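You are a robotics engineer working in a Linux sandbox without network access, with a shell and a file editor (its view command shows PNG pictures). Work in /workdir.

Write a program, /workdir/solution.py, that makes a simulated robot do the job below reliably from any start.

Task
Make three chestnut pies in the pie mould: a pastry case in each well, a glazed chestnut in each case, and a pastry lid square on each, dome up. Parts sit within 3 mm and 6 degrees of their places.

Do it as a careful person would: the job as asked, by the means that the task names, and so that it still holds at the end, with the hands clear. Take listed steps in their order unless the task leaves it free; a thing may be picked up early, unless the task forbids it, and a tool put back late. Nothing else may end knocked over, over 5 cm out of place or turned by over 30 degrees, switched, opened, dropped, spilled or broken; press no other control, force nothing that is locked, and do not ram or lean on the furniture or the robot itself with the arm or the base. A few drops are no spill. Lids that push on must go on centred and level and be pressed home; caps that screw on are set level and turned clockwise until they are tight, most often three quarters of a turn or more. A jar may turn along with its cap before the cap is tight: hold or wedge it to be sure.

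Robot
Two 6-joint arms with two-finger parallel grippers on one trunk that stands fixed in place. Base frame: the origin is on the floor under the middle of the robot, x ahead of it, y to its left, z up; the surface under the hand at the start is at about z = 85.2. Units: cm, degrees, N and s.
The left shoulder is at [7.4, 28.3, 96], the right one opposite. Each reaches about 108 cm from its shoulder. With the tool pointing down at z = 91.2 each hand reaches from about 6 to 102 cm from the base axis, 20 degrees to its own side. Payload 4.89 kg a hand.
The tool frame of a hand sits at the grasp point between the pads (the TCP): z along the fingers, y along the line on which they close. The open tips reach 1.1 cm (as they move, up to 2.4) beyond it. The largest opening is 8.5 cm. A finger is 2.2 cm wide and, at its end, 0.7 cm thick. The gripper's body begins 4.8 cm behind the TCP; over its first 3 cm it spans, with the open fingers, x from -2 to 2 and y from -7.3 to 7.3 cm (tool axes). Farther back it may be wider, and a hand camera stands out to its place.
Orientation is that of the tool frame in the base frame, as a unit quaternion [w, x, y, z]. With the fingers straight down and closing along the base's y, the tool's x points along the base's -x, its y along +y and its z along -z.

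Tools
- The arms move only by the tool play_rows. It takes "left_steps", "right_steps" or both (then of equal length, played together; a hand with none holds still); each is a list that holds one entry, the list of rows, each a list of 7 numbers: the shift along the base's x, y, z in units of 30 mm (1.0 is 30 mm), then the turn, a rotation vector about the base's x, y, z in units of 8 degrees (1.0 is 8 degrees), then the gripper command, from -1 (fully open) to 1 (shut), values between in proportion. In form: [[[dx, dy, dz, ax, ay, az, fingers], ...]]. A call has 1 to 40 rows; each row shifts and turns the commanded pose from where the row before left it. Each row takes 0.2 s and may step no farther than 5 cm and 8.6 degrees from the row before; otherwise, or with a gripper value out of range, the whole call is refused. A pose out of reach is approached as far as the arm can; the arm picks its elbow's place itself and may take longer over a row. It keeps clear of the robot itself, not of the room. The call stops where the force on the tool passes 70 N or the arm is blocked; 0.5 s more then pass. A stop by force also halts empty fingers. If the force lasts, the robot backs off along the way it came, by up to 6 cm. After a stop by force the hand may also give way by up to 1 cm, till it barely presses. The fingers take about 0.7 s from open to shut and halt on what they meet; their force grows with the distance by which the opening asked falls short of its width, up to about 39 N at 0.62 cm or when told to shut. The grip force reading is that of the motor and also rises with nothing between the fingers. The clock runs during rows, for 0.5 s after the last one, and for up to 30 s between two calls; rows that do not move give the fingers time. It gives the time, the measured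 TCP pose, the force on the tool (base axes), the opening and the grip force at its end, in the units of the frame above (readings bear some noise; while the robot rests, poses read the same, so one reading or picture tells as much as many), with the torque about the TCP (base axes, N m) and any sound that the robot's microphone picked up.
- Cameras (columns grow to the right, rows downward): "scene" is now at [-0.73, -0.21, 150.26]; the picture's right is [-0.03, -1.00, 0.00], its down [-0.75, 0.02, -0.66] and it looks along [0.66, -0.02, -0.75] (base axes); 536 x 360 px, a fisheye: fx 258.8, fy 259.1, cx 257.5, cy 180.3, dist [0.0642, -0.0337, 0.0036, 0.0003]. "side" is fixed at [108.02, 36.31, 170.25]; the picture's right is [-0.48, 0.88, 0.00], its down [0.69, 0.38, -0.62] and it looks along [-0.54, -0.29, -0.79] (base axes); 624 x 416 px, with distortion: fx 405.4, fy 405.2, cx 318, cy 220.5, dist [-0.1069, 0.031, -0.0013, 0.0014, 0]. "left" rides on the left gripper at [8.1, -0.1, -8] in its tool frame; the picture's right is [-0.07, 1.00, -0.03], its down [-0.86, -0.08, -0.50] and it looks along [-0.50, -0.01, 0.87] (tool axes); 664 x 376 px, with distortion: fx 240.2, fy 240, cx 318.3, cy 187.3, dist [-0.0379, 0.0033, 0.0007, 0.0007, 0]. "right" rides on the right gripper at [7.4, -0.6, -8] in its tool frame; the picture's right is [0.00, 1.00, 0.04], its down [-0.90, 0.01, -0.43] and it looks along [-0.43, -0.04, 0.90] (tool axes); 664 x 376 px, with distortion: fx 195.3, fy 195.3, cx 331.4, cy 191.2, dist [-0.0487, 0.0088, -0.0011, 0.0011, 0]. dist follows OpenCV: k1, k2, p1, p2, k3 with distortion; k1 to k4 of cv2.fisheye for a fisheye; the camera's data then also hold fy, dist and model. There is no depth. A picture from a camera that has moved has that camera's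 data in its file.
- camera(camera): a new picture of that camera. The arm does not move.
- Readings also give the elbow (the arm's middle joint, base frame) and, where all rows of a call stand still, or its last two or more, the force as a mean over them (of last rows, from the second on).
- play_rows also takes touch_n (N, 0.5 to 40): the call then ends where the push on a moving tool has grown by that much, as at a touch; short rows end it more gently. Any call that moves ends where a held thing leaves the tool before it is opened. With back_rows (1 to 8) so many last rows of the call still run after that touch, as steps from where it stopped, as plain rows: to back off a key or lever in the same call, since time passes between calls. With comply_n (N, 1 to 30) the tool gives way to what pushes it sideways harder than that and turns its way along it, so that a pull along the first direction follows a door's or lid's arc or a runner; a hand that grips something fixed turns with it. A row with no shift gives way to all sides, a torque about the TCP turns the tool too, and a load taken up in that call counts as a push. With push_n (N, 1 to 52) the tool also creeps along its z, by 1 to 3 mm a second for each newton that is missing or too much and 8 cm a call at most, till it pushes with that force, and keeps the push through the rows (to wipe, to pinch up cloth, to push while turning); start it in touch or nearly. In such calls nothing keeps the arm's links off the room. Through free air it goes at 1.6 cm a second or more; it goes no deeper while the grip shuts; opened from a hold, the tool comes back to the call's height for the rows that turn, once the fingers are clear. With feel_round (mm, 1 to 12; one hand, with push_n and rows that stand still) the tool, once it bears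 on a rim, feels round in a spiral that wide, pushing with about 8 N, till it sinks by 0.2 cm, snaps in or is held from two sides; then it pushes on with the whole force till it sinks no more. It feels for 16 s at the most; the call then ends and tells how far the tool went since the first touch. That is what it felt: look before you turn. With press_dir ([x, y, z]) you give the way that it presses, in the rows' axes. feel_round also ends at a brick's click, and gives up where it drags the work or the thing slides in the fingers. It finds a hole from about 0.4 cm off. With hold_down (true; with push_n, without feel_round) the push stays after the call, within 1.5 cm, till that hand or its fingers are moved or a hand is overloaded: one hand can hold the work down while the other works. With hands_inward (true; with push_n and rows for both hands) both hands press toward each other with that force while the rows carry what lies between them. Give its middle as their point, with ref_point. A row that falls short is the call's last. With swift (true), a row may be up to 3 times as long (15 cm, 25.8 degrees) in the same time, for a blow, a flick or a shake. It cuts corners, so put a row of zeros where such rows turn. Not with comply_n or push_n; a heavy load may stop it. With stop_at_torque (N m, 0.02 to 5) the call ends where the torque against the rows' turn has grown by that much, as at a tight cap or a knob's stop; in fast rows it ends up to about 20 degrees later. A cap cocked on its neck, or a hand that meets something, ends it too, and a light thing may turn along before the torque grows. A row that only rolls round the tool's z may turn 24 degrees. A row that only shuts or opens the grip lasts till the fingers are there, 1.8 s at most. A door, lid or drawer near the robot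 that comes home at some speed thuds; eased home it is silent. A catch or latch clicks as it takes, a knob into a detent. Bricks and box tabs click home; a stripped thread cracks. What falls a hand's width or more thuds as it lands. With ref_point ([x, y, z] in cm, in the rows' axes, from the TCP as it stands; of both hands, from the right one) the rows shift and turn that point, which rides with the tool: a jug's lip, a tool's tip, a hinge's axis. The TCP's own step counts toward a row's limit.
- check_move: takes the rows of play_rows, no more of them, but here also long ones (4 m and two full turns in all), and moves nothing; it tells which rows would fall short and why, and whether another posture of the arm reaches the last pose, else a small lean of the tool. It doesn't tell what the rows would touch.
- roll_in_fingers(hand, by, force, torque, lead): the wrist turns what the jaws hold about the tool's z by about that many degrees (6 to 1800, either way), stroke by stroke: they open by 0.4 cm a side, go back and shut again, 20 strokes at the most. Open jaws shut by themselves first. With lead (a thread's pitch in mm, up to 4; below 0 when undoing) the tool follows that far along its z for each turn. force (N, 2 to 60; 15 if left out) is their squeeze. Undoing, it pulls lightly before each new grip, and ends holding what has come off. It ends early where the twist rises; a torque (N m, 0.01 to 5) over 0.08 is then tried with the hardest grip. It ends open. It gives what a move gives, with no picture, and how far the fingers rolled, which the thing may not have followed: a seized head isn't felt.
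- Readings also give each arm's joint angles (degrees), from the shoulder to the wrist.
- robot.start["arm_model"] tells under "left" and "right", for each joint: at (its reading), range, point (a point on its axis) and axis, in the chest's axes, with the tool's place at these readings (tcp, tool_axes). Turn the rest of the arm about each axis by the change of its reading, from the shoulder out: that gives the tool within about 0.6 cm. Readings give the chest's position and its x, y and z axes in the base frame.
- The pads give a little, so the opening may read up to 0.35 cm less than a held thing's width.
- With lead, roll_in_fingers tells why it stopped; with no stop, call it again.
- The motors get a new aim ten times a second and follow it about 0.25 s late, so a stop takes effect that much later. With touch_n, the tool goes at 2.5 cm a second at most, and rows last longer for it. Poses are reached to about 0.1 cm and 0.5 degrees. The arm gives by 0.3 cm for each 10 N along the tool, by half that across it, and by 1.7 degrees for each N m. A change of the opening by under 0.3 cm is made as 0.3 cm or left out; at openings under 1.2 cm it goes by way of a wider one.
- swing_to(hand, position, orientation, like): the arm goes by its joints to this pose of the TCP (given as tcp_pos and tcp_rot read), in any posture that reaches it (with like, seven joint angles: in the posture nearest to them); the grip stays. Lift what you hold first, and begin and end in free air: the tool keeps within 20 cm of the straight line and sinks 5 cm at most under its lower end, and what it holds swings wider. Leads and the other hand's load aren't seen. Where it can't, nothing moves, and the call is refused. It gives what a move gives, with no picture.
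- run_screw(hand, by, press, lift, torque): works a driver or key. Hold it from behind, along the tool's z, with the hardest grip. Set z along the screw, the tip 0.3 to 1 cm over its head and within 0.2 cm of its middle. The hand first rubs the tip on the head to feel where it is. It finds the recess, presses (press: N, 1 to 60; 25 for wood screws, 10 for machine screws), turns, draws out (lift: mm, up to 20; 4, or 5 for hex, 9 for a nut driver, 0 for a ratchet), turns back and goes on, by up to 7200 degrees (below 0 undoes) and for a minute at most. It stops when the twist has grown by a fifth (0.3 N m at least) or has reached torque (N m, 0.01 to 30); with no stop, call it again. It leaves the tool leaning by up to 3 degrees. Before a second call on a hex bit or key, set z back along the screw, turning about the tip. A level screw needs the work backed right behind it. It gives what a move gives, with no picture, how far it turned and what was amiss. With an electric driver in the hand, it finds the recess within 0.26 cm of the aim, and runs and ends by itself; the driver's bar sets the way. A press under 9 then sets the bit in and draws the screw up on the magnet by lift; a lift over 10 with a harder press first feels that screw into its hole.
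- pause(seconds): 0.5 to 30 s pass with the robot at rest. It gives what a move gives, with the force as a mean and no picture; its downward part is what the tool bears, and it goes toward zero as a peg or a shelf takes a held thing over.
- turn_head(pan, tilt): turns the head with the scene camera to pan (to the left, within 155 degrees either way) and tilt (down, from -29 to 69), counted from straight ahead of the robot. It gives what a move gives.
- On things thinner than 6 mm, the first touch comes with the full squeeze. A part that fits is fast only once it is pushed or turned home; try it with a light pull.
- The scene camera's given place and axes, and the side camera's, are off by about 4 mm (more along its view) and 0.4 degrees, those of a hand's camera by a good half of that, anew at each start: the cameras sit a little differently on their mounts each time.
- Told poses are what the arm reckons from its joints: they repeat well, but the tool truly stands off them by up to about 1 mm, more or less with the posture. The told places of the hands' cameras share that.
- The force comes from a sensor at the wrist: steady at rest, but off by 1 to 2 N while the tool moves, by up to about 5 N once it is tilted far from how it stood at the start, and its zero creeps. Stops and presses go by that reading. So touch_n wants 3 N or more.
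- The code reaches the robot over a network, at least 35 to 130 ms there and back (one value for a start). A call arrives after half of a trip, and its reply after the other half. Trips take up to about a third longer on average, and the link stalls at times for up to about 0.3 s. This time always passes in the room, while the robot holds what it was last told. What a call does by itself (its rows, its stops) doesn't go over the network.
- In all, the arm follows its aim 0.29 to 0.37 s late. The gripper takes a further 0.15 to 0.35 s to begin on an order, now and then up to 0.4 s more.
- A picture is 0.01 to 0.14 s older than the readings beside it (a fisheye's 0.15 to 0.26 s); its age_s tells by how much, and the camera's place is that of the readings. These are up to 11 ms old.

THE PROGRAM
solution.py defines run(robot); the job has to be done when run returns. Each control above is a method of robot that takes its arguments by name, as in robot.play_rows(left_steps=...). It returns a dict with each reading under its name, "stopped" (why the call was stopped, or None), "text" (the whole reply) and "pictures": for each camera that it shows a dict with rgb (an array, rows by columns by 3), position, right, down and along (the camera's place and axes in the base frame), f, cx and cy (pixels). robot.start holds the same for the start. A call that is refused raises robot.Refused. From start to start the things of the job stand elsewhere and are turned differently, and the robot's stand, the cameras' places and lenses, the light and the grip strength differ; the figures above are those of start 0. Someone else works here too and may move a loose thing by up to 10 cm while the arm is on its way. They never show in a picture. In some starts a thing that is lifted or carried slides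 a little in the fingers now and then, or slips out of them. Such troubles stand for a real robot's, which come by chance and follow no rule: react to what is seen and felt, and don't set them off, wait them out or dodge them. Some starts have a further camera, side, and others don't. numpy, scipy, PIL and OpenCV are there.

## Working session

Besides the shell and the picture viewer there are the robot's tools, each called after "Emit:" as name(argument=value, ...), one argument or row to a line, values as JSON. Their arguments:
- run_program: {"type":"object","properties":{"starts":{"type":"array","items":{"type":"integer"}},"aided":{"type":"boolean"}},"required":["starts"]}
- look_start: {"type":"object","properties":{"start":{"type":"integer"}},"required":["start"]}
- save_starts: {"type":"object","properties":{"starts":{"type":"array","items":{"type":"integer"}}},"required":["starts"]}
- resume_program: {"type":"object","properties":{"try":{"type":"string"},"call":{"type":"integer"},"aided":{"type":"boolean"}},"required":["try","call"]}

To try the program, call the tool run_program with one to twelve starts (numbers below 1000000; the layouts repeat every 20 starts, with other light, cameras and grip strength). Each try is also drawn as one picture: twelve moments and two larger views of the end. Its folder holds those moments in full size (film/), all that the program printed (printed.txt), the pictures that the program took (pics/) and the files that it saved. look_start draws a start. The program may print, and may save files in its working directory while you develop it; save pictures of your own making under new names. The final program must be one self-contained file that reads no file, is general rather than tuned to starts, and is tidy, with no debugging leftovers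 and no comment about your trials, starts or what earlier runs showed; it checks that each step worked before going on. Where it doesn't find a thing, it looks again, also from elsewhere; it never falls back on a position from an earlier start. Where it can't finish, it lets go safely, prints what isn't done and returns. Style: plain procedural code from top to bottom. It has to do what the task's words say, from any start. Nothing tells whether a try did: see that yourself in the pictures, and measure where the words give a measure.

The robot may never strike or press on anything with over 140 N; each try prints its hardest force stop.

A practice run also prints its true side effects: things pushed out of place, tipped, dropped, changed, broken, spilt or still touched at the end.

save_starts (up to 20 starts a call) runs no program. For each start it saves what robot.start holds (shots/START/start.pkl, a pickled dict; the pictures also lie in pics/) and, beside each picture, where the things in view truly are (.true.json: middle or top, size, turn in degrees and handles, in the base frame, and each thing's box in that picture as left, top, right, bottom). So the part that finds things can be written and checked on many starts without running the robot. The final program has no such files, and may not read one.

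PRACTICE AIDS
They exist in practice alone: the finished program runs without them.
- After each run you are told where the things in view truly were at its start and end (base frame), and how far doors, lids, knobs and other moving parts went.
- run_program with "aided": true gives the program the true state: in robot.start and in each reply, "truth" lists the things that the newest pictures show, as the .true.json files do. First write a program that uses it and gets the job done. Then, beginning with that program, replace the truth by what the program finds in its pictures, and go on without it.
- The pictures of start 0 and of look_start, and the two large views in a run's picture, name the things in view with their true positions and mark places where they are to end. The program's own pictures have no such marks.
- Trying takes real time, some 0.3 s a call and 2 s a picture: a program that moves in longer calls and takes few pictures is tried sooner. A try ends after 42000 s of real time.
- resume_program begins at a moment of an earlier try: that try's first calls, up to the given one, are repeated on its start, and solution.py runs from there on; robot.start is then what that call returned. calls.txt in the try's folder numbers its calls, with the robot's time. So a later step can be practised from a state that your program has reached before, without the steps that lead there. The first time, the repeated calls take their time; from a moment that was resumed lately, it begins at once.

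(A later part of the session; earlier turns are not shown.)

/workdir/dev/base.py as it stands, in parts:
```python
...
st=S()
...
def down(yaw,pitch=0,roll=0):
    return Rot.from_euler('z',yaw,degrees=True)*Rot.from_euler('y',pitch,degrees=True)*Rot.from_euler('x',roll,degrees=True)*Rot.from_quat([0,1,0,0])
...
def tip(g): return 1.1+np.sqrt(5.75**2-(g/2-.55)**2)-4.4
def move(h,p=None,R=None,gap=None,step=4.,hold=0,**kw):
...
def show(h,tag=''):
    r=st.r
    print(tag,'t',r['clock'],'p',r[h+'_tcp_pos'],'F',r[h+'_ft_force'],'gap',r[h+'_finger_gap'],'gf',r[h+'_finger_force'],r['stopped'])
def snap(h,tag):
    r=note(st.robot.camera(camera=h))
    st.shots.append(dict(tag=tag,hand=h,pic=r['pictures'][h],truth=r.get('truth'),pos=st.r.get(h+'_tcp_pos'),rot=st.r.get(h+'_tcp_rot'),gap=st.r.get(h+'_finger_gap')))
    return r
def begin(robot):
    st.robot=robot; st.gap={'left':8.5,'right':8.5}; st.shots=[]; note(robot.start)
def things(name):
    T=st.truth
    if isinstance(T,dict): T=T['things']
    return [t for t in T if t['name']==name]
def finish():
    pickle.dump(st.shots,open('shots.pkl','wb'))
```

View /workdir/v/e1.png

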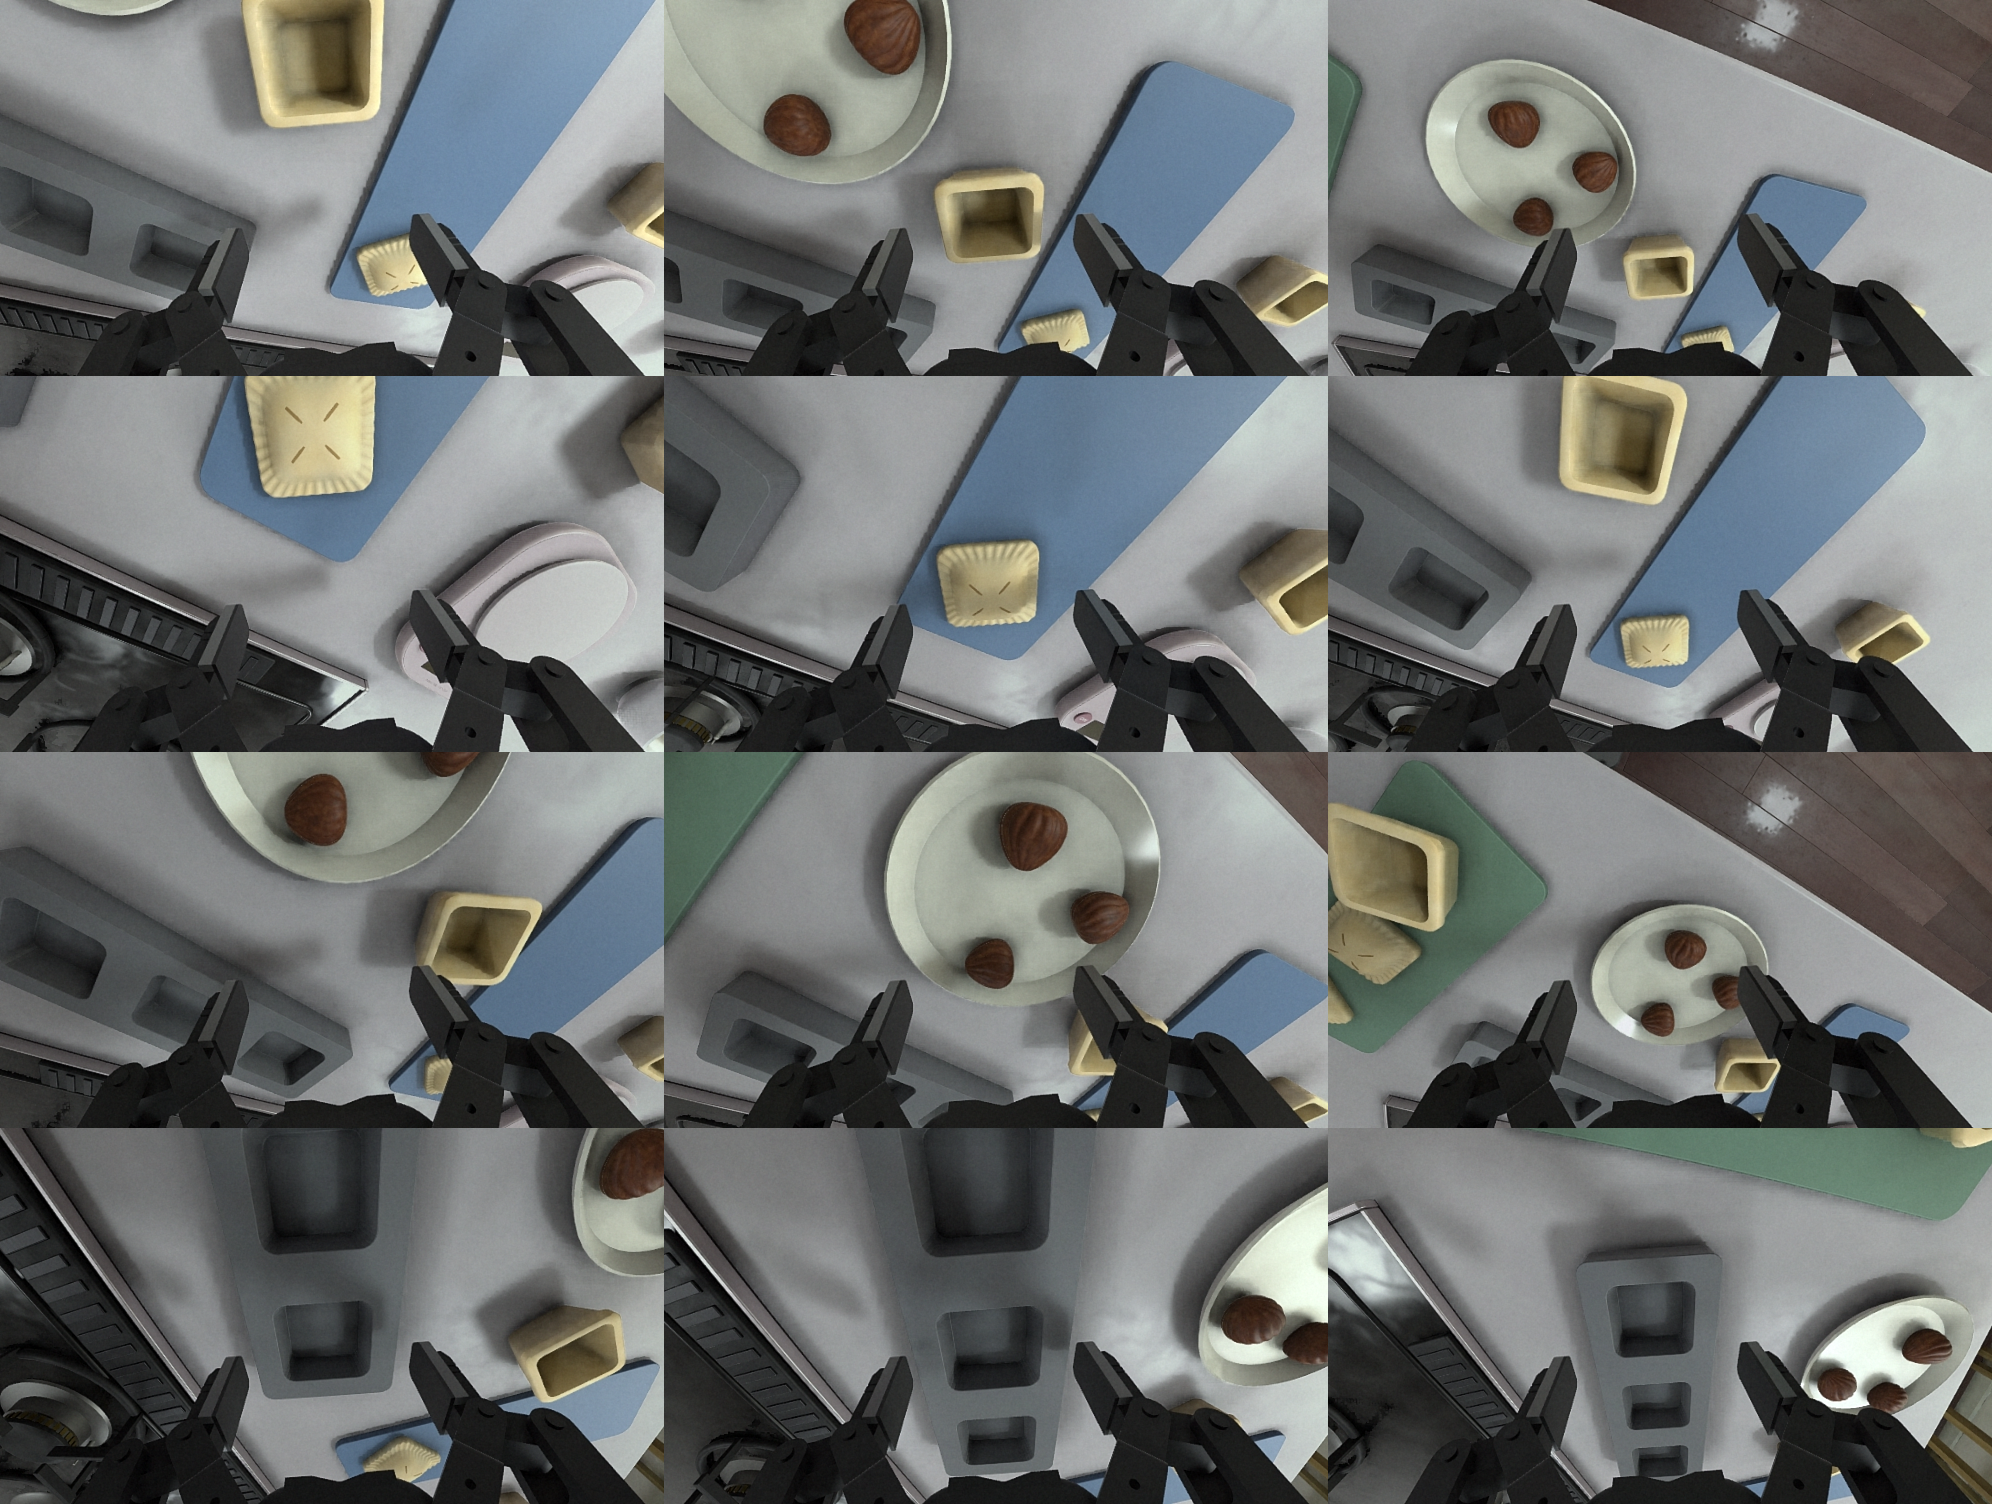

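```bash
cd /workdir; cat > dev/cam.py <<'E'
import numpy as np, cv2
def project(pic,P):
    d=np.asarray(P,float)-pic['position']
    z=np.maximum(d@pic['along'],1e-3); x=d@pic['right']/z; y=d@pic['down']/z
    k=pic['dist']; r2=x*x+y*y
    if pic['model']=='fisheye':
        r=np.sqrt(r2)+1e-9; t=np.arctan(r); t2=t*t
        s=t*(1+t2*(k[0]+t2*(k[1]+t2*(k[2]+t2*k[3]))))/r
        u,v=x*s,y*s
    else:
        r2=np.minimum(r2,6); s=1+r2*(k[0]+r2*(k[1]+r2*k[4]))
        u=x*s+2*k[2]*x*y+k[3]*(r2+2*x*x); v=y*s+k[2]*(r2+2*y*y)+2*k[3]*x*y
    return np.stack([pic['f']*u+pic['cx'],pic['fy']*v+pic['cy']],-1)
def rectify(pic,o,ex,ey,hx,hy,res):
    a=np.arange(-hx,hx+1e-6,res); b=np.arange(-hy,hy+1e-6,res)
    P=np.asarray(o)+a[None,:,None]*np.asarray(ex)+b[:,None,None]*np.asarray(ey)
    uv=project(pic,P).astype(np.float32)
    return cv2.remap(pic['rgb'],uv[...,0],uv[...,1],cv2.INTER_CUBIC)
def grid(im,res,step=1):
    im=im.copy(); h,w=im.shape[:2]; n=int(round(step/res))
    for x in range((w//2)%n,w,n):
        for y in range((h//2)%n,h,n): cv2.circle(im,(x,y),1,(255,0,0),-1)
    cv2.circle(im,(w//2,h//2),3,(0,255,0),-1)
    return im
def ax(yaw):
    a=np.radians(yaw); return np.array([np.cos(a),np.sin(a),0]),np.array([np.sin(a),-np.cos(a),0])
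E
cat > dev/e2.py <<'E'
def run(robot):
    begin(robot)
    h='left'
    cases=things('pastry case'); lids=things('pastry lid'); nuts=things('glazed chestnut'); mould=things('pie mould')[0]
    table=mould['foot_top_z'][0]
    c=min(cases,key=lambda t:np.hypot(t['centre'][0]-61,t['centre'][1]-16))
    l=min(lids,key=lambda t:np.hypot(t['centre'][0]-77,t['centre'][1]-16))
    n=nuts[0]
    move('right',[62,-16,100],down(-90,-50)*Rot.identity()) if False else None
    move('right',[62,-16,104],down(90)); 
    move('right',[62,-9,104],down(90,-55)); show('right')
    for nm,t,w,dep in (('case',c,5.6,.8),('lid',l,5.6,1.6),('nut',n,2.9,1.5)):
        x,y,_=t['centre']; top=t['foot_top_z'][1]
        yaw=(t['yaw']+45)%90-45
        if nm=='nut': yaw=(t['yaw']+90)%180-90
        move(h,np.array([x,y,top+12]),down(yaw),gap=w+1.2)
        z=top-dep+tip(w)
        move(h,[x,y,z+2]); move(h,[x,y,z],step=1)
        g=w+1.2
        for g in (w+.6,w+.25,w-.1):
            move(h,gap=g,hold=3); show(h,nm+' ask %.2f'%g)
        snap(h,nm+'_grip')
        move(h,[x,y,z+5],step=1); show(h,'lifted'); snap(h,nm+'_lift'); print([ (q['centre'],q['yaw'],q['tilt']) for q in things(t['name'])])
        move(h,[x,y,108]); move(h,[62,5,110],down(90)); snap('right',nm+'_side'); snap(h,nm+'_held')
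        move(h,[62,5,114],down(90)); snap('right',nm+'_under')
        move(h,[x,y,108],down(yaw)); move(h,[x,y,z+2]); move(h,[x,y,z+.05],step=1); show(h,'back')
        move(h,gap=w+1.2,hold=3); move(h,[x,y,top+12])
    finish()
E
cat dev/base.py dev/e2.py > solution.py
python3 -c "
import pickle,cv2,numpy as np,sys
sys.path.insert(0,'dev')
from cam import *
S=pickle.load(open('runs/004_start0/shots.pkl','rb'))
r=.02
a=[grid(rectify(S[0]['pic'],[61.2,16.4,88.1],*ax(159),4,4,r),r),grid(rectify(S[1]['pic'],[61.2,16.4,88.1],*ax(159),4,4,r),r),grid(rectify(S[3]['pic'],[77.1,16.1,86.7],*ax(85),4,4,r),r),grid(rectify(S[6]['pic'],[52.4,9.7,86.7],*ax(168),4,4,r),r)]
b=grid(rectify(S[11]['pic'],[61.5,-2.7,87.4],*ax(35),16.03,5,r),r)
a=np.hstack(a); w=min(a.shape[1],b.shape[1])
cv2.imwrite('v/e1r.png',np.vstack([a[:,:w],b[:,:w]])[:,:,::-1])
"
```

```text
(no output)
```

View /workdir/v/e1r.png

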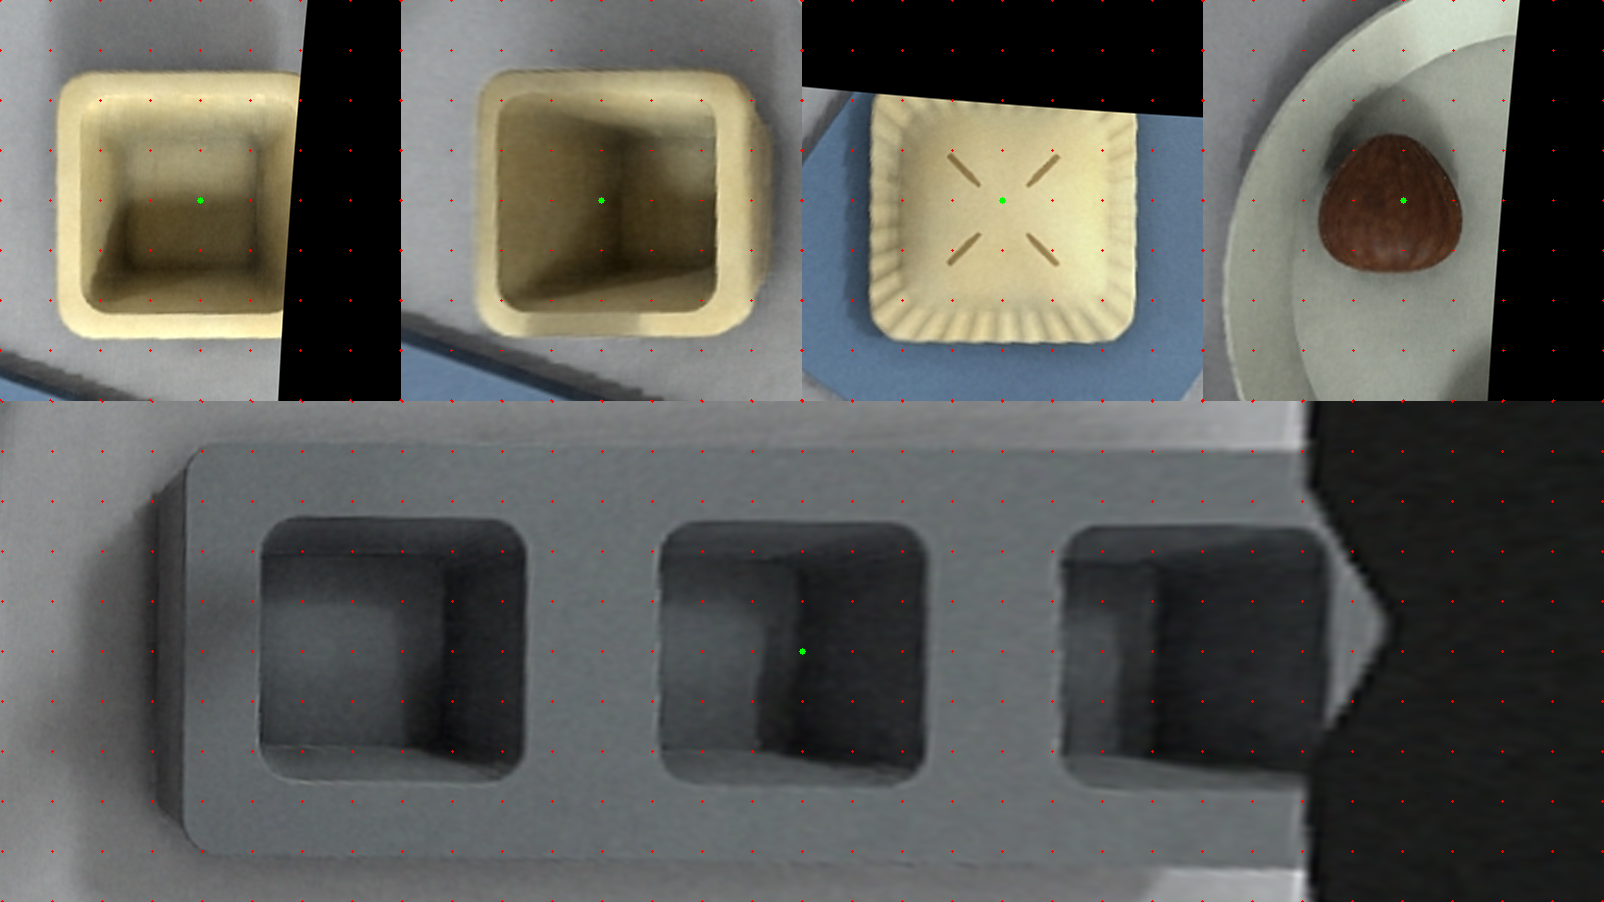

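Emit:
run_program(
  starts=[0],
  aided=true,
)

```text
start 0: the program ran to its end; ended at 87 s after 62 calls; force stops 0; side effects: none; picture: runs/005_start0/film.png
truly, at the start (base frame, cm): pie mould middle [61.5, -2.7, 86.3], turned 35.0 degrees; pastry case middle [79.7, 35.4, 86.7], turned -47.0 degrees; glazed chestnut middle [52.4, 9.7, 86.8], turned 168.0 degrees; pastry lid middle [77.1, 16.1, 86.7], turned 85.0 degrees; pastry case middle [61.2, 16.4, 86.7], turned 159.0 degrees; glazed chestnut middle [51.1, 16.3, 86.8], turned 10.0 degrees; pastry lid middle [39.0, -8.6, 86.7], turned 106.0 degrees; pastry case middle [35.5, -0.9, 87.3], turned 52.0 degrees; glazed chestnut middle [46.2, 13.3, 86.8], turned -117.0 degrees; pastry lid middle [41.4, -18.1, 86.7], turned 159.0 degrees; shallow chestnut dish middle [49.4, 12.3, 86.0], turned 28.0 degrees; blue board middle [71.0, 22.1, 85.5], turned 50.0 degrees; green board middle [40.1, -8.9, 85.5], turned 21.0 degrees; large pan support middle [84.3, -33.9, 87.9], turned 18.0 degrees; small pan support middle [84.8, -11.9, 87.9], turned 75.0 degrees
truly, at the end (base frame, cm): pie mould middle [61.5, -2.7, 86.3], turned 35.0 degrees; pastry case middle [79.7, 35.4, 86.7], turned -47.0 degrees; glazed chestnut middle [52.4, 9.3, 86.8], turned 168.0 degrees; pastry lid middle [63.9, 7.3, 87.4], turned 159.0 degrees; pastry case middle [61.2, 16.4, 86.7], turned 159.0 degrees; glazed chestnut middle [51.2, 16.0, 86.8], turned 9.0 degrees; pastry lid middle [39.0, -8.6, 86.7], turned 106.0 degrees; pastry case middle [35.5, -0.9, 87.3], turned 52.0 degrees; glazed chestnut middle [46.3, 13.1, 86.8], turned -118.0 degrees; pastry lid middle [41.4, -18.1, 86.7], turned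 159.0 degrees; shallow chestnut dish middle [49.5, 12.0, 86.0], turned 27.0 degrees; green board middle [40.1, -8.9, 85.5], turned 21.0 degrees; blue board middle [71.0, 22.1, 85.5], turned 50.0 degrees; small pan support middle [84.8, -11.9, 87.9], turned 75.0 degrees; large pan support middle [84.3, -33.9, 87.9], turned 18.0 degrees; scale power button middle [91.8, 22.1, 87.0], slid to -0.0 (shut 0.0, open 0.2)
truly, parts that move: scale power button slides from 0 (shut) to 2 (open) mm: -0 at the start, -0 to -0 on the way, -0 at the end; scale tare button slides from 0 (shut) to 2 (open) mm: -0 at the start, -0 to -0 on the way, -0 at the end
 t 5.3 p [62.0, -9.07, 104.02] F [1.0, -0.9, 0.4] gap 8.51 gf 0.0 None
case ask 6.20 t 11.7 p [61.21, 16.47, 89.36] F [0.1, 0.3, 0.6] gap 6.23 gf 0.0 None
case ask 5.85 t 13.2 p [61.21, 16.46, 89.36] F [0.1, 0.1, 0.9] gap 5.85 gf 0.0 None
case ask 5.50 t 14.8 p [61.21, 16.47, 89.36] F [0.2, 0.3, 0.8] gap 5.55 gf 0.7 None
lifted t 16.6 p [61.16, 16.41, 94.26] F [-0.1, 0.7, -0.1] gap 5.55 gf 0.9 None
[([79.7, 35.4, 86.7], -47.0, 0), ([61.2, 16.4, 91.6], 159.0, 0), ([35.5, -0.9, 87.3], 52.0, 0)]
back t 29.7 p [61.2, 16.43, 89.37] F [0.1, -0.1, 0.8] gap 5.55 gf 0.6 None
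lid ask 6.20 t 39.2 p [77.12, 16.1, 88.05] F [-0.1, 0.4, 0.9] gap 6.23 gf 0.1 None
lid ask 5.85 t 40.8 p [77.12, 16.1, 88.05] F [0.0, 0.4, 0.9] gap 5.85 gf 0.0 None
lid ask 5.50 t 42.3 p [77.12, 16.09, 88.06] F [0.0, 0.3, 1.1] gap 5.55 gf 0.5 None
lifted t 44.1 p [77.07, 16.09, 92.94] F [0.3, 0.5, 0.0] gap 5.55 gf 1.2 None
[([77.0, 16.1, 91.4], 85.0, 0), ([39.0, -8.6, 86.7], 106.0, 0), ([41.4, -18.1, 86.7], 159.0, 0)]
back t 56.2 p [77.13, 16.11, 88.09] F [-0.3, -0.2, 0.1] gap 5.55 gf 0.0 None
nut ask 3.50 t 66.2 p [52.39, 9.78, 88.61] F [-0.2, 0.7, 1.8] gap 3.57 gf 0.2 None
nut ask 3.15 t 67.8 p [52.39, 9.78, 88.61] F [-0.4, 0.4, 0.5] gap 3.15 gf 0.1 None
nut ask 2.80 t 69.3 p [52.39, 9.78, 88.61] F [-0.3, 0.3, 0.5] gap 2.89 gf 0.7 None
lifted t 71.3 p [52.37, 9.71, 93.65] F [-0.1, 0.3, -0.1] gap 2.89 gf 1.0 None
[([52.4, 9.7, 91.8], 168.0, 0), ([51.1, 16.3, 86.8], 11.0, 0), ([46.2, 13.2, 86.8], -117.0, 0)]
back t 84.1 p [52.37, 9.65, 88.67] F [0.0, 0.1, 0.6] gap 2.89 gf 1.4 None
```

```bash
cd /workdir; python3 -c "
import pickle,cv2,numpy as np
S=pickle.load(open('runs/005_start0/shots.pkl','rb'))
print([s['tag'] for s in S])
ims=[]
for s in S:
    if s['tag'].endswith('held'): continue
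    im=s['pic']['rgb'][:,:,::-1]
    if s['hand']=='left': im=im[130:330,190:450]
    else: im=im[60:260,200:460]
    ims.append(cv2.resize(im,None,fx=1.7,fy=1.7,interpolation=cv2.INTER_CUBIC))
cv2.imwrite('v/e2.png',np.vstack([np.hstack(ims[r*4:r*4+4]) for r in range(3)]))
for s in S:
    print(s['tag'],s['pos'],[(t['centre'],t['yaw'],t['tilt']) for t in s['truth'] if t['centre'][2]>90])
"
```

```text
['case_grip', 'case_lift', 'case_side', 'case_held', 'case_under', 'lid_grip', 'lid_lift', 'lid_side', 'lid_held', 'lid_under', 'nut_grip', 'nut_lift', 'nut_side', 'nut_held', 'nut_under']
case_grip [61.21, 16.47, 89.36] []
case_lift [61.16, 16.41, 94.26] [([61.2, 16.4, 91.6], 159.0, 0)]
case_side [61.98, -9.03, 104.02] [([62.0, 5.1, 107.2], -90.0, 0)]
case_held [62.08, 4.97, 109.96] [([62.0, 5.1, 107.2], -90.0, 0)]
case_under [61.99, -9.03, 104.02] [([61.9, 5.1, 111.3], -90.0, 1)]
lid_grip [77.12, 16.09, 88.06] []
lid_lift [77.07, 16.09, 92.94] [([77.0, 16.1, 91.4], 85.0, 0)]
lid_side [61.98, -9.03, 104.02] []
lid_held [62.04, 5.07, 110.1] []
lid_under [61.98, -9.03, 104.02] []
nut_grip [52.39, 9.78, 88.61] []
nut_lift [52.37, 9.71, 93.65] [([52.4, 9.7, 91.8], 168.0, 0)]
nut_side [61.98, -9.03, 104.02] [([62.0, 5.1, 108.1], -90.0, 0)]
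nut_held [62.06, 4.98, 109.94] [([62.0, 5.1, 108.1], -90.0, 0)]
nut_under [61.99, -9.03, 104.02] [([61.9, 5.1, 112.1], -90.0, 0)]
```

View /workdir/v/e2.png

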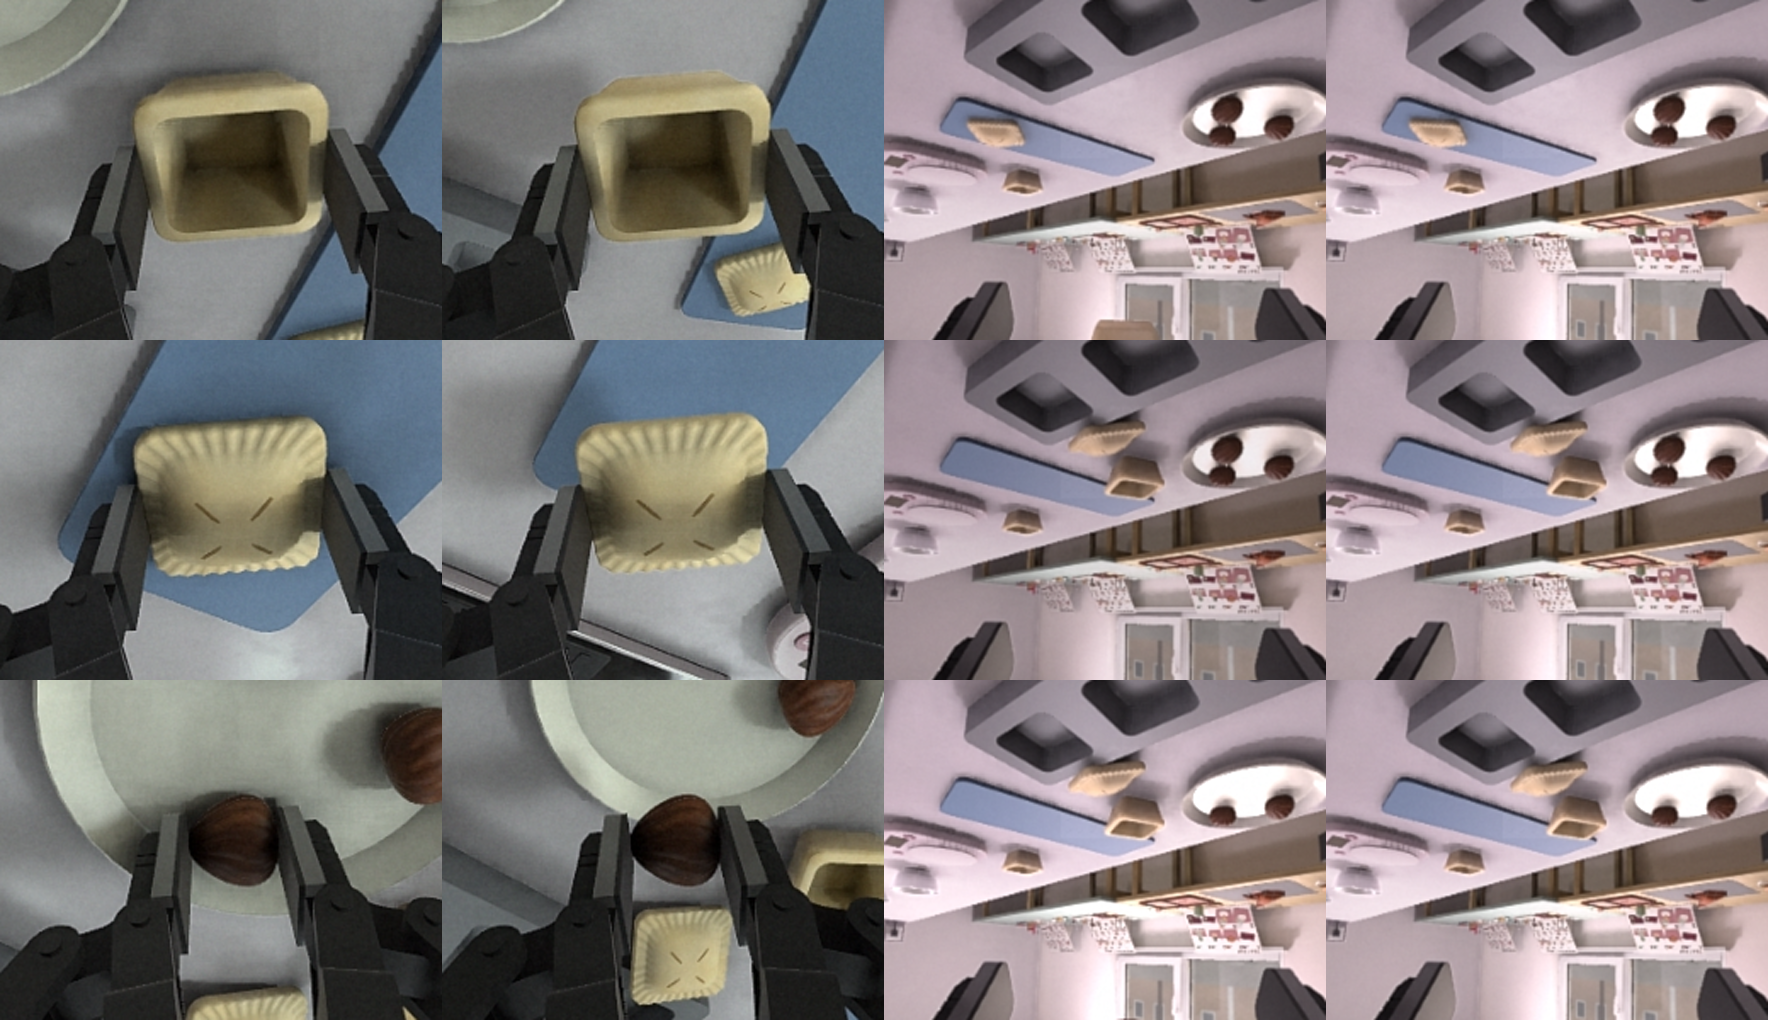

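```bash
cd /workdir; cat > dev/e3.py <<'E'
def run(robot):
    begin(robot)
    h='left'
    cases=things('pastry case'); lids=things('pastry lid'); nuts=things('glazed chestnut'); mould=things('pie mould')[0]
    table=mould['foot_top_z'][0]
    c=min(cases,key=lambda t:np.hypot(t['centre'][0]-61,t['centre'][1]-16))
    l=min(lids,key=lambda t:np.hypot(t['centre'][0]-77,t['centre'][1]-16))
    n=nuts[0]
    move('right',[62,-16,104],down(90)); 
    move('right',[62,-7,104],down(90,-60)); show('right')
    for nm,t,w,dep in (('case',c,5.6,.8),('lid',l,5.6,1.6),('nut',n,2.9,1.5)):
        x,y,_=t['centre']; top=t['foot_top_z'][1]
        yaw=(t['yaw']+45)%90-45
        if nm=='nut': yaw=(t['yaw']+90)%180-90
        move(h,np.array([x,y,top+12]),down(yaw),gap=w+1.2)
        z=top-dep+tip(w)
        move(h,[x,y,z+2]); move(h,[x,y,z],step=1)
        for g in (w+.25,w-.1,w-.45):
            move(h,gap=g,hold=3); show(h,nm+' ask %.2f'%g)
        move(h,[x,y,z+5],step=1); show(h,'lifted'); snap(h,nm+'_lift'); print([ (q['centre'],q['yaw'],q['tilt']) for q in things(t['name']) if q['centre'][2]>89])
        move(h,[x,y,106]); move(h,[62,1,103],down(90)); snap('right',nm+'_side'); 
        move(h,[62,1,107],down(90)); snap('right',nm+'_under')
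        move(h,[x,y,106],down(yaw)); move(h,[x,y,z+2]); move(h,[x,y,z+.05],step=1); show(h,'back')
        for g in (w-.8,w-1.15,w-1.5,0):
            move(h,gap=g,hold=3); show(h,nm+' ask %.2f'%g); print(st.r['text'].split('clock')[0])
        snap(h,nm+'_hard')
        move(h,gap=w+1.2,hold=3); snap(h,nm+'_after'); move(h,[x,y,top+12])
    finish()
E
cat dev/base.py dev/e3.py > solution.py
```

```text
(no output)
```

Emit:
run_program(
  starts=[0],
  aided=true,
)

```text
start 0: the program ran to its end; ended at 111 s after 74 calls; force stops 0; side effects: mp lid1 broken; mp case2 broken; picture: runs/006_start0/film.png
truly, at the start (base frame, cm): pie mould middle [61.5, -2.7, 86.3], turned 35.0 degrees; pastry case middle [79.7, 35.4, 86.7], turned -47.0 degrees; glazed chestnut middle [52.4, 9.7, 86.8], turned 168.0 degrees; pastry lid middle [77.1, 16.1, 86.7], turned 85.0 degrees; pastry case middle [61.2, 16.4, 86.7], turned 159.0 degrees; glazed chestnut middle [51.1, 16.3, 86.8], turned 10.0 degrees; pastry lid middle [39.0, -8.6, 86.7], turned 106.0 degrees; pastry case middle [35.5, -0.9, 87.3], turned 52.0 degrees; glazed chestnut middle [46.2, 13.3, 86.8], turned -117.0 degrees; pastry lid middle [41.4, -18.1, 86.7], turned 159.0 degrees; shallow chestnut dish middle [49.4, 12.3, 86.0], turned 28.0 degrees; blue board middle [71.0, 22.1, 85.5], turned 50.0 degrees; green board middle [40.1, -8.9, 85.5], turned 21.0 degrees; large pan support middle [84.3, -33.9, 87.9], turned 18.0 degrees; small pan support middle [84.8, -11.9, 87.9], turned 75.0 degrees
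truly, at the end (base frame, cm): pie mould middle [61.5, -2.7, 86.3], turned 35.0 degrees; pastry case middle [79.7, 35.4, 86.7], turned -47.0 degrees; glazed chestnut middle [52.4, 9.6, 86.8], turned 168.0 degrees; pastry lid middle [77.2, 16.0, 86.7], turned 85.0 degrees; pastry case middle [61.1, 16.4, 86.7], turned 159.0 degrees; glazed chestnut middle [51.2, 16.2, 86.8], turned 10.0 degrees; pastry lid middle [39.0, -8.6, 86.7], turned 106.0 degrees; pastry case middle [35.5, -0.9, 87.3], turned 52.0 degrees; glazed chestnut middle [46.3, 13.2, 86.8], turned -117.0 degrees; pastry lid middle [41.4, -18.1, 86.7], turned 159.0 degrees; shallow chestnut dish middle [49.4, 12.2, 86.0], turned 28.0 degrees; green board middle [40.1, -8.9, 85.5], turned 21.0 degrees; blue board middle [71.1, 22.0, 85.5], turned 50.0 degrees; small pan support middle [84.8, -11.9, 87.9], turned 75.0 degrees; large pan support middle [84.3, -33.9, 87.9], turned 18.0 degrees; scale power button middle [91.8, 22.1, 87.0], slid to -0.0 (shut 0.0, open 0.2)
truly, parts that move: scale power button slides from 0 (shut) to 2 (open) mm: -0 at the start, -0 to -0 on the way, -0 at the end; scale tare button slides from 0 (shut) to 2 (open) mm: -0 at the start, -0 to -0 on the way, -0 at the end
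, -7.0, 104.0] F [0.9, -1.1, -0.2] gap 8.51 gf 0.0 None
case ask 5.85 t 12.1 p [61.21, 16.41, 89.36] F [0.1, 0.1, 0.5] gap 5.85 gf 0.0 None
case ask 5.50 t 13.6 p [61.21, 16.41, 89.36] F [0.3, 0.1, 0.4] gap 5.55 gf 0.7 None
case ask 5.15 t 15.4 p [61.22, 16.41, 89.44] F [0.7, -0.2, 2.1] gap 5.05 gf 2.4 None
lifted t 17.1 p [61.17, 16.45, 94.21] F [-0.1, 0.0, -0.3] gap 5.05 gf 3.0 None
[([61.1, 16.4, 91.4], 159.0, 0)]
back t 29.4 p [61.14, 16.41, 89.42] F [-0.6, 0.3, 1.9] gap 5.05 gf 2.7 None
case ask 4.80 t 31.4 p [61.13, 16.41, 89.42] F [-0.5, 0.3, 1.4] gap 4.86 gf 4.3 None

case ask 4.45 t 33.3 p [61.13, 16.42, 89.37] F [-0.2, 0.2, 0.0] gap 4.64 gf 2.1 stopped in row 4 (left hand): the held thing left the tool; the commanded pose is now the measured one

case ask 4.10 t 34.8 p [61.12, 16.41, 89.43] F [-0.1, -0.2, 2.4] gap 4.1 gf 9.7 None

case ask 0.00 t 36.8 p [61.12, 16.44, 89.58] F [0.0, 0.1, 4.5] gap 2.62 gf 36.0 None

lid ask 5.85 t 47.0 p [77.03, 16.14, 88.02] F [-0.8, 0.2, 0.6] gap 5.85 gf 0.0 None
lid ask 5.50 t 48.6 p [77.03, 16.14, 88.02] F [-0.7, 0.0, 0.9] gap 5.55 gf 1.7 None
lid ask 5.15 t 50.6 p [77.03, 16.14, 88.08] F [-0.3, -0.1, 2.8] gap 5.05 gf 3.4 None
lifted t 52.3 p [77.08, 16.07, 92.91] F [-0.3, 0.6, -0.1] gap 5.05 gf 2.9 None
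[([77.1, 16.1, 91.5], 85.0, 0)]
back t 64.2 p [77.09, 16.08, 88.1] F [-0.2, 0.3, 2.1] gap 5.05 gf 3.1 None
lid ask 4.80 t 66.0 p [77.08, 16.08, 88.12] F [-0.9, 0.6, 3.1] gap 4.86 gf 5.7 None

lid ask 4.45 t 68.6 p [77.07, 16.07, 88.09] F [-0.3, 0.1, 2.9] gap 4.52 gf 6.9 None

lid ask 4.10 t 70.4 p [77.06, 16.07, 88.11] F [-0.4, 0.7, 1.4] gap 4.33 gf 11.8 None

lid ask 0.00 t 72.3 p [77.12, 16.02, 88.25] F [-1.1, 0.3, 6.6] gap 2.58 gf 29.3 None

nut ask 3.15 t 83.2 p [52.41, 9.73, 88.73] F [-0.3, 0.1, 0.7] gap 3.19 gf 0.2 None
nut ask 2.80 t 85.1 p [52.41, 9.73, 88.68] F [-0.2, 0.6, 0.3] gap 2.89 gf 2.4 None
nut ask 2.45 t 87.1 p [52.41, 9.73, 88.68] F [-0.2, 0.5, 0.4] gap 2.89 gf 20.2 None
lifted t 88.8 p [52.36, 9.66, 93.69] F [-0.2, 0.5, -0.5] gap 2.89 gf 20.0 None
[([52.4, 9.6, 91.8], 168.0, 0)]
back t 101.1 p [52.36, 9.72, 88.77] F [0.6, 0.1, 0.2] gap 2.89 gf 19.3 None
nut ask 2.10 t 102.8 p [52.36, 9.72, 88.77] F [0.7, -0.1, 0.0] gap 2.89 gf 38.3 None

nut ask 1.75 t 104.4 p [52.35, 9.72, 88.77] F [0.5, -0.1, 0.1] gap 2.89 gf 37.7 None

nut ask 1.40 t 105.9 p [52.36, 9.72, 88.77] F [0.6, 0.1, -0.1] gap 2.89 gf 37.9 None

nut ask 0.00 t 107.5 p [52.35, 9.72, 88.77] F [0.6, 0.0, 0.2] gap 2.89 gf 37.5 None
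```

```bash
cd /workdir; python3 -c "
import pickle,cv2,numpy as np,sys
sys.path.insert(0,'dev')
from cam import *
S=pickle.load(open('runs/006_start0/shots.pkl','rb'))
rows=[]
for k in range(3):
    row=[]
    for s in S[k*5:k*5+5]:
        im=s['pic']['rgb']
        if s['hand']=='left': im=cv2.resize(im[130:330,220:420],(351,351),interpolation=cv2.INTER_CUBIC)
        else:
            t=[t for t in s['truth'] if t['centre'][2]>95][0]
            im=grid(rectify(s['pic'],t['centre'],[1,0,0],[0,0,-1],3.5,3.5,.02),.02)
            print(s['tag'],t['centre'],t['foot_top_z'],s['pic']['position'])
        row.append(im)
    rows.append(np.hstack(row))
cv2.imwrite('v/e3.png',np.vstack(rows)[:,:,::-1])
"
```

```text
case_side [61.9, 1.1, 100.2] [98.8, 101.7] [ 62.63 -17.61 101.63]
case_under [62.0, 1.0, 104.3] [102.8, 105.7] [ 62.62 -17.6  101.64]
lid_side [61.9, 1.2, 101.7] [100.7, 102.6] [ 62.62 -17.6  101.63]
lid_under [61.9, 1.2, 105.6] [104.6, 106.5] [ 62.62 -17.6  101.64]
nut_side [62.0, 1.0, 101.1] [100.0, 102.2] [ 62.63 -17.6  101.63]
nut_under [62.0, 1.2, 105.1] [104.0, 106.2] [ 62.62 -17.6  101.63]
```

View /workdir/v/e3.png

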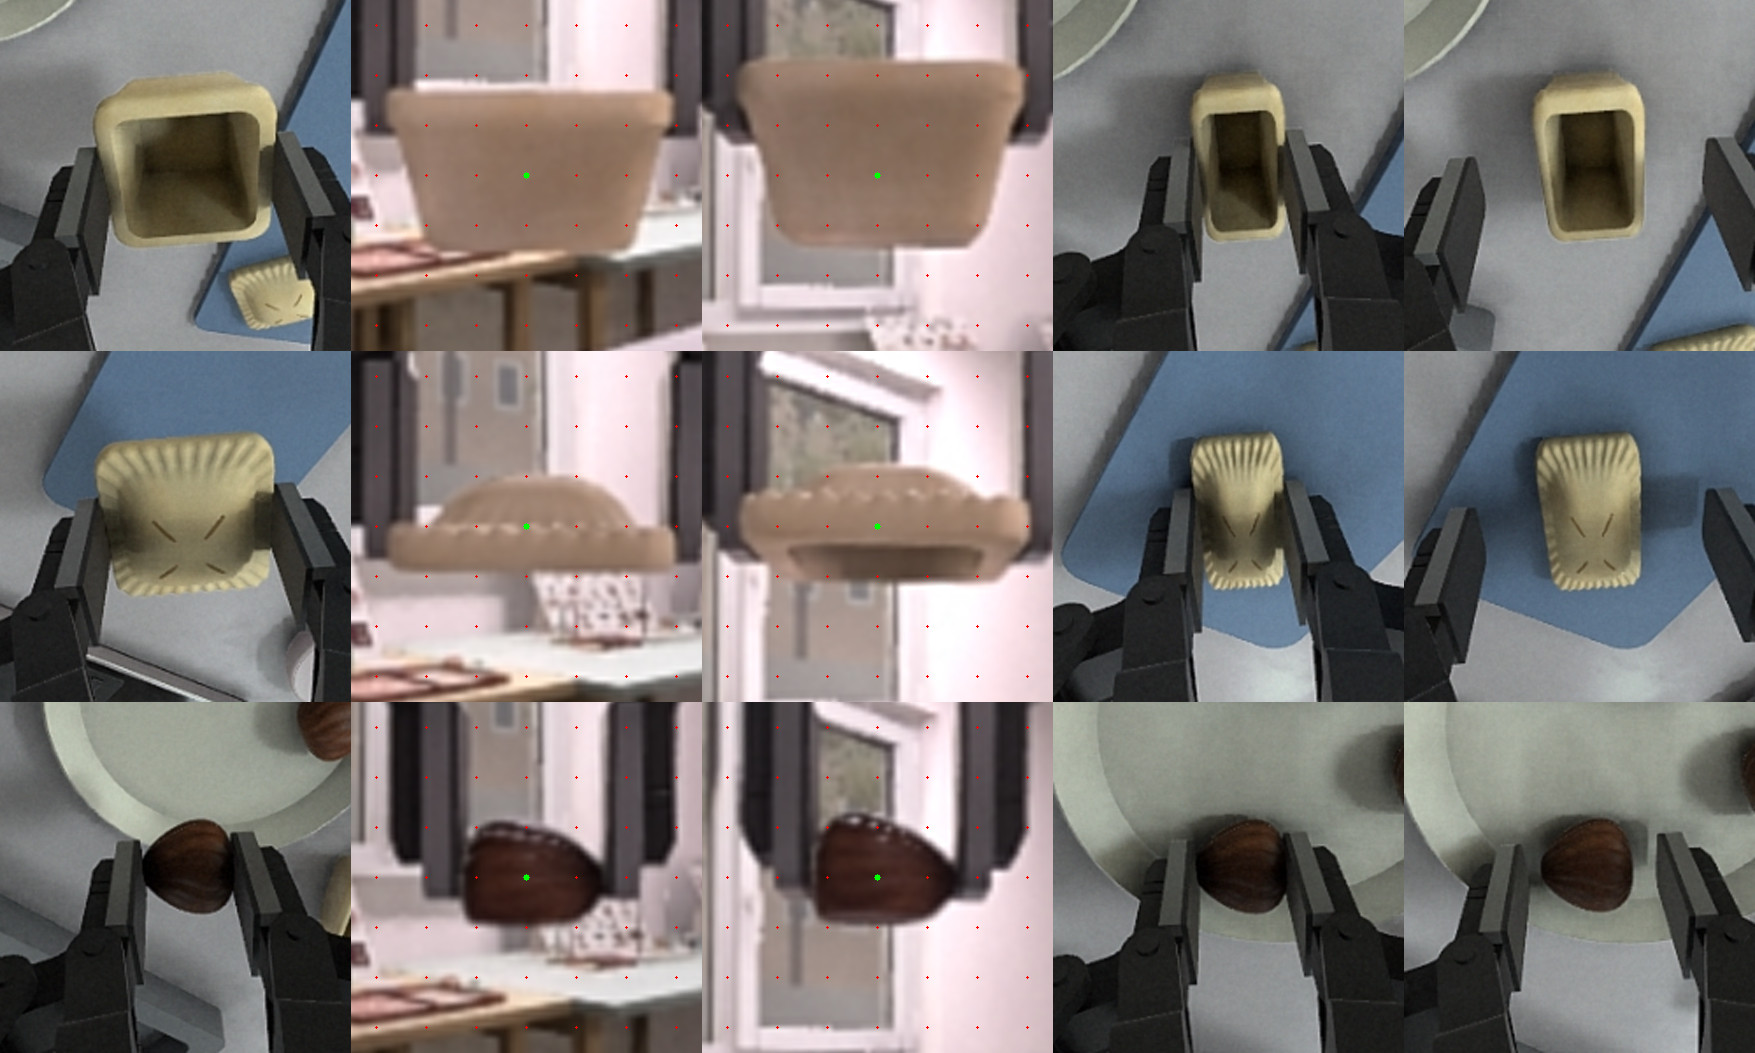

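Emit:
save_starts(
  starts=[20,21,26,39,59,119],
)

```text
shots/20: start.pkl, pics/000_scene.true.json, pics/000_right.true.json, pics/000_left.true.json, pics/000_side.true.json
shots/21: start.pkl, pics/000_scene.true.json, pics/000_right.true.json, pics/000_left.true.json, pics/000_side.true.json
shots/26: start.pkl, pics/000_scene.true.json, pics/000_right.true.json, pics/000_left.true.json, pics/000_side.true.json
shots/39: start.pkl, pics/000_scene.true.json, pics/000_right.true.json, pics/000_left.true.json, pics/000_side.true.json
shots/59: start.pkl, pics/000_scene.true.json, pics/000_right.true.json, pics/000_left.true.json, pics/000_side.true.json
shots/119: start.pkl, pics/000_scene.true.json, pics/000_right.true.json, pics/000_left.true.json, pics/000_side.true.json
```

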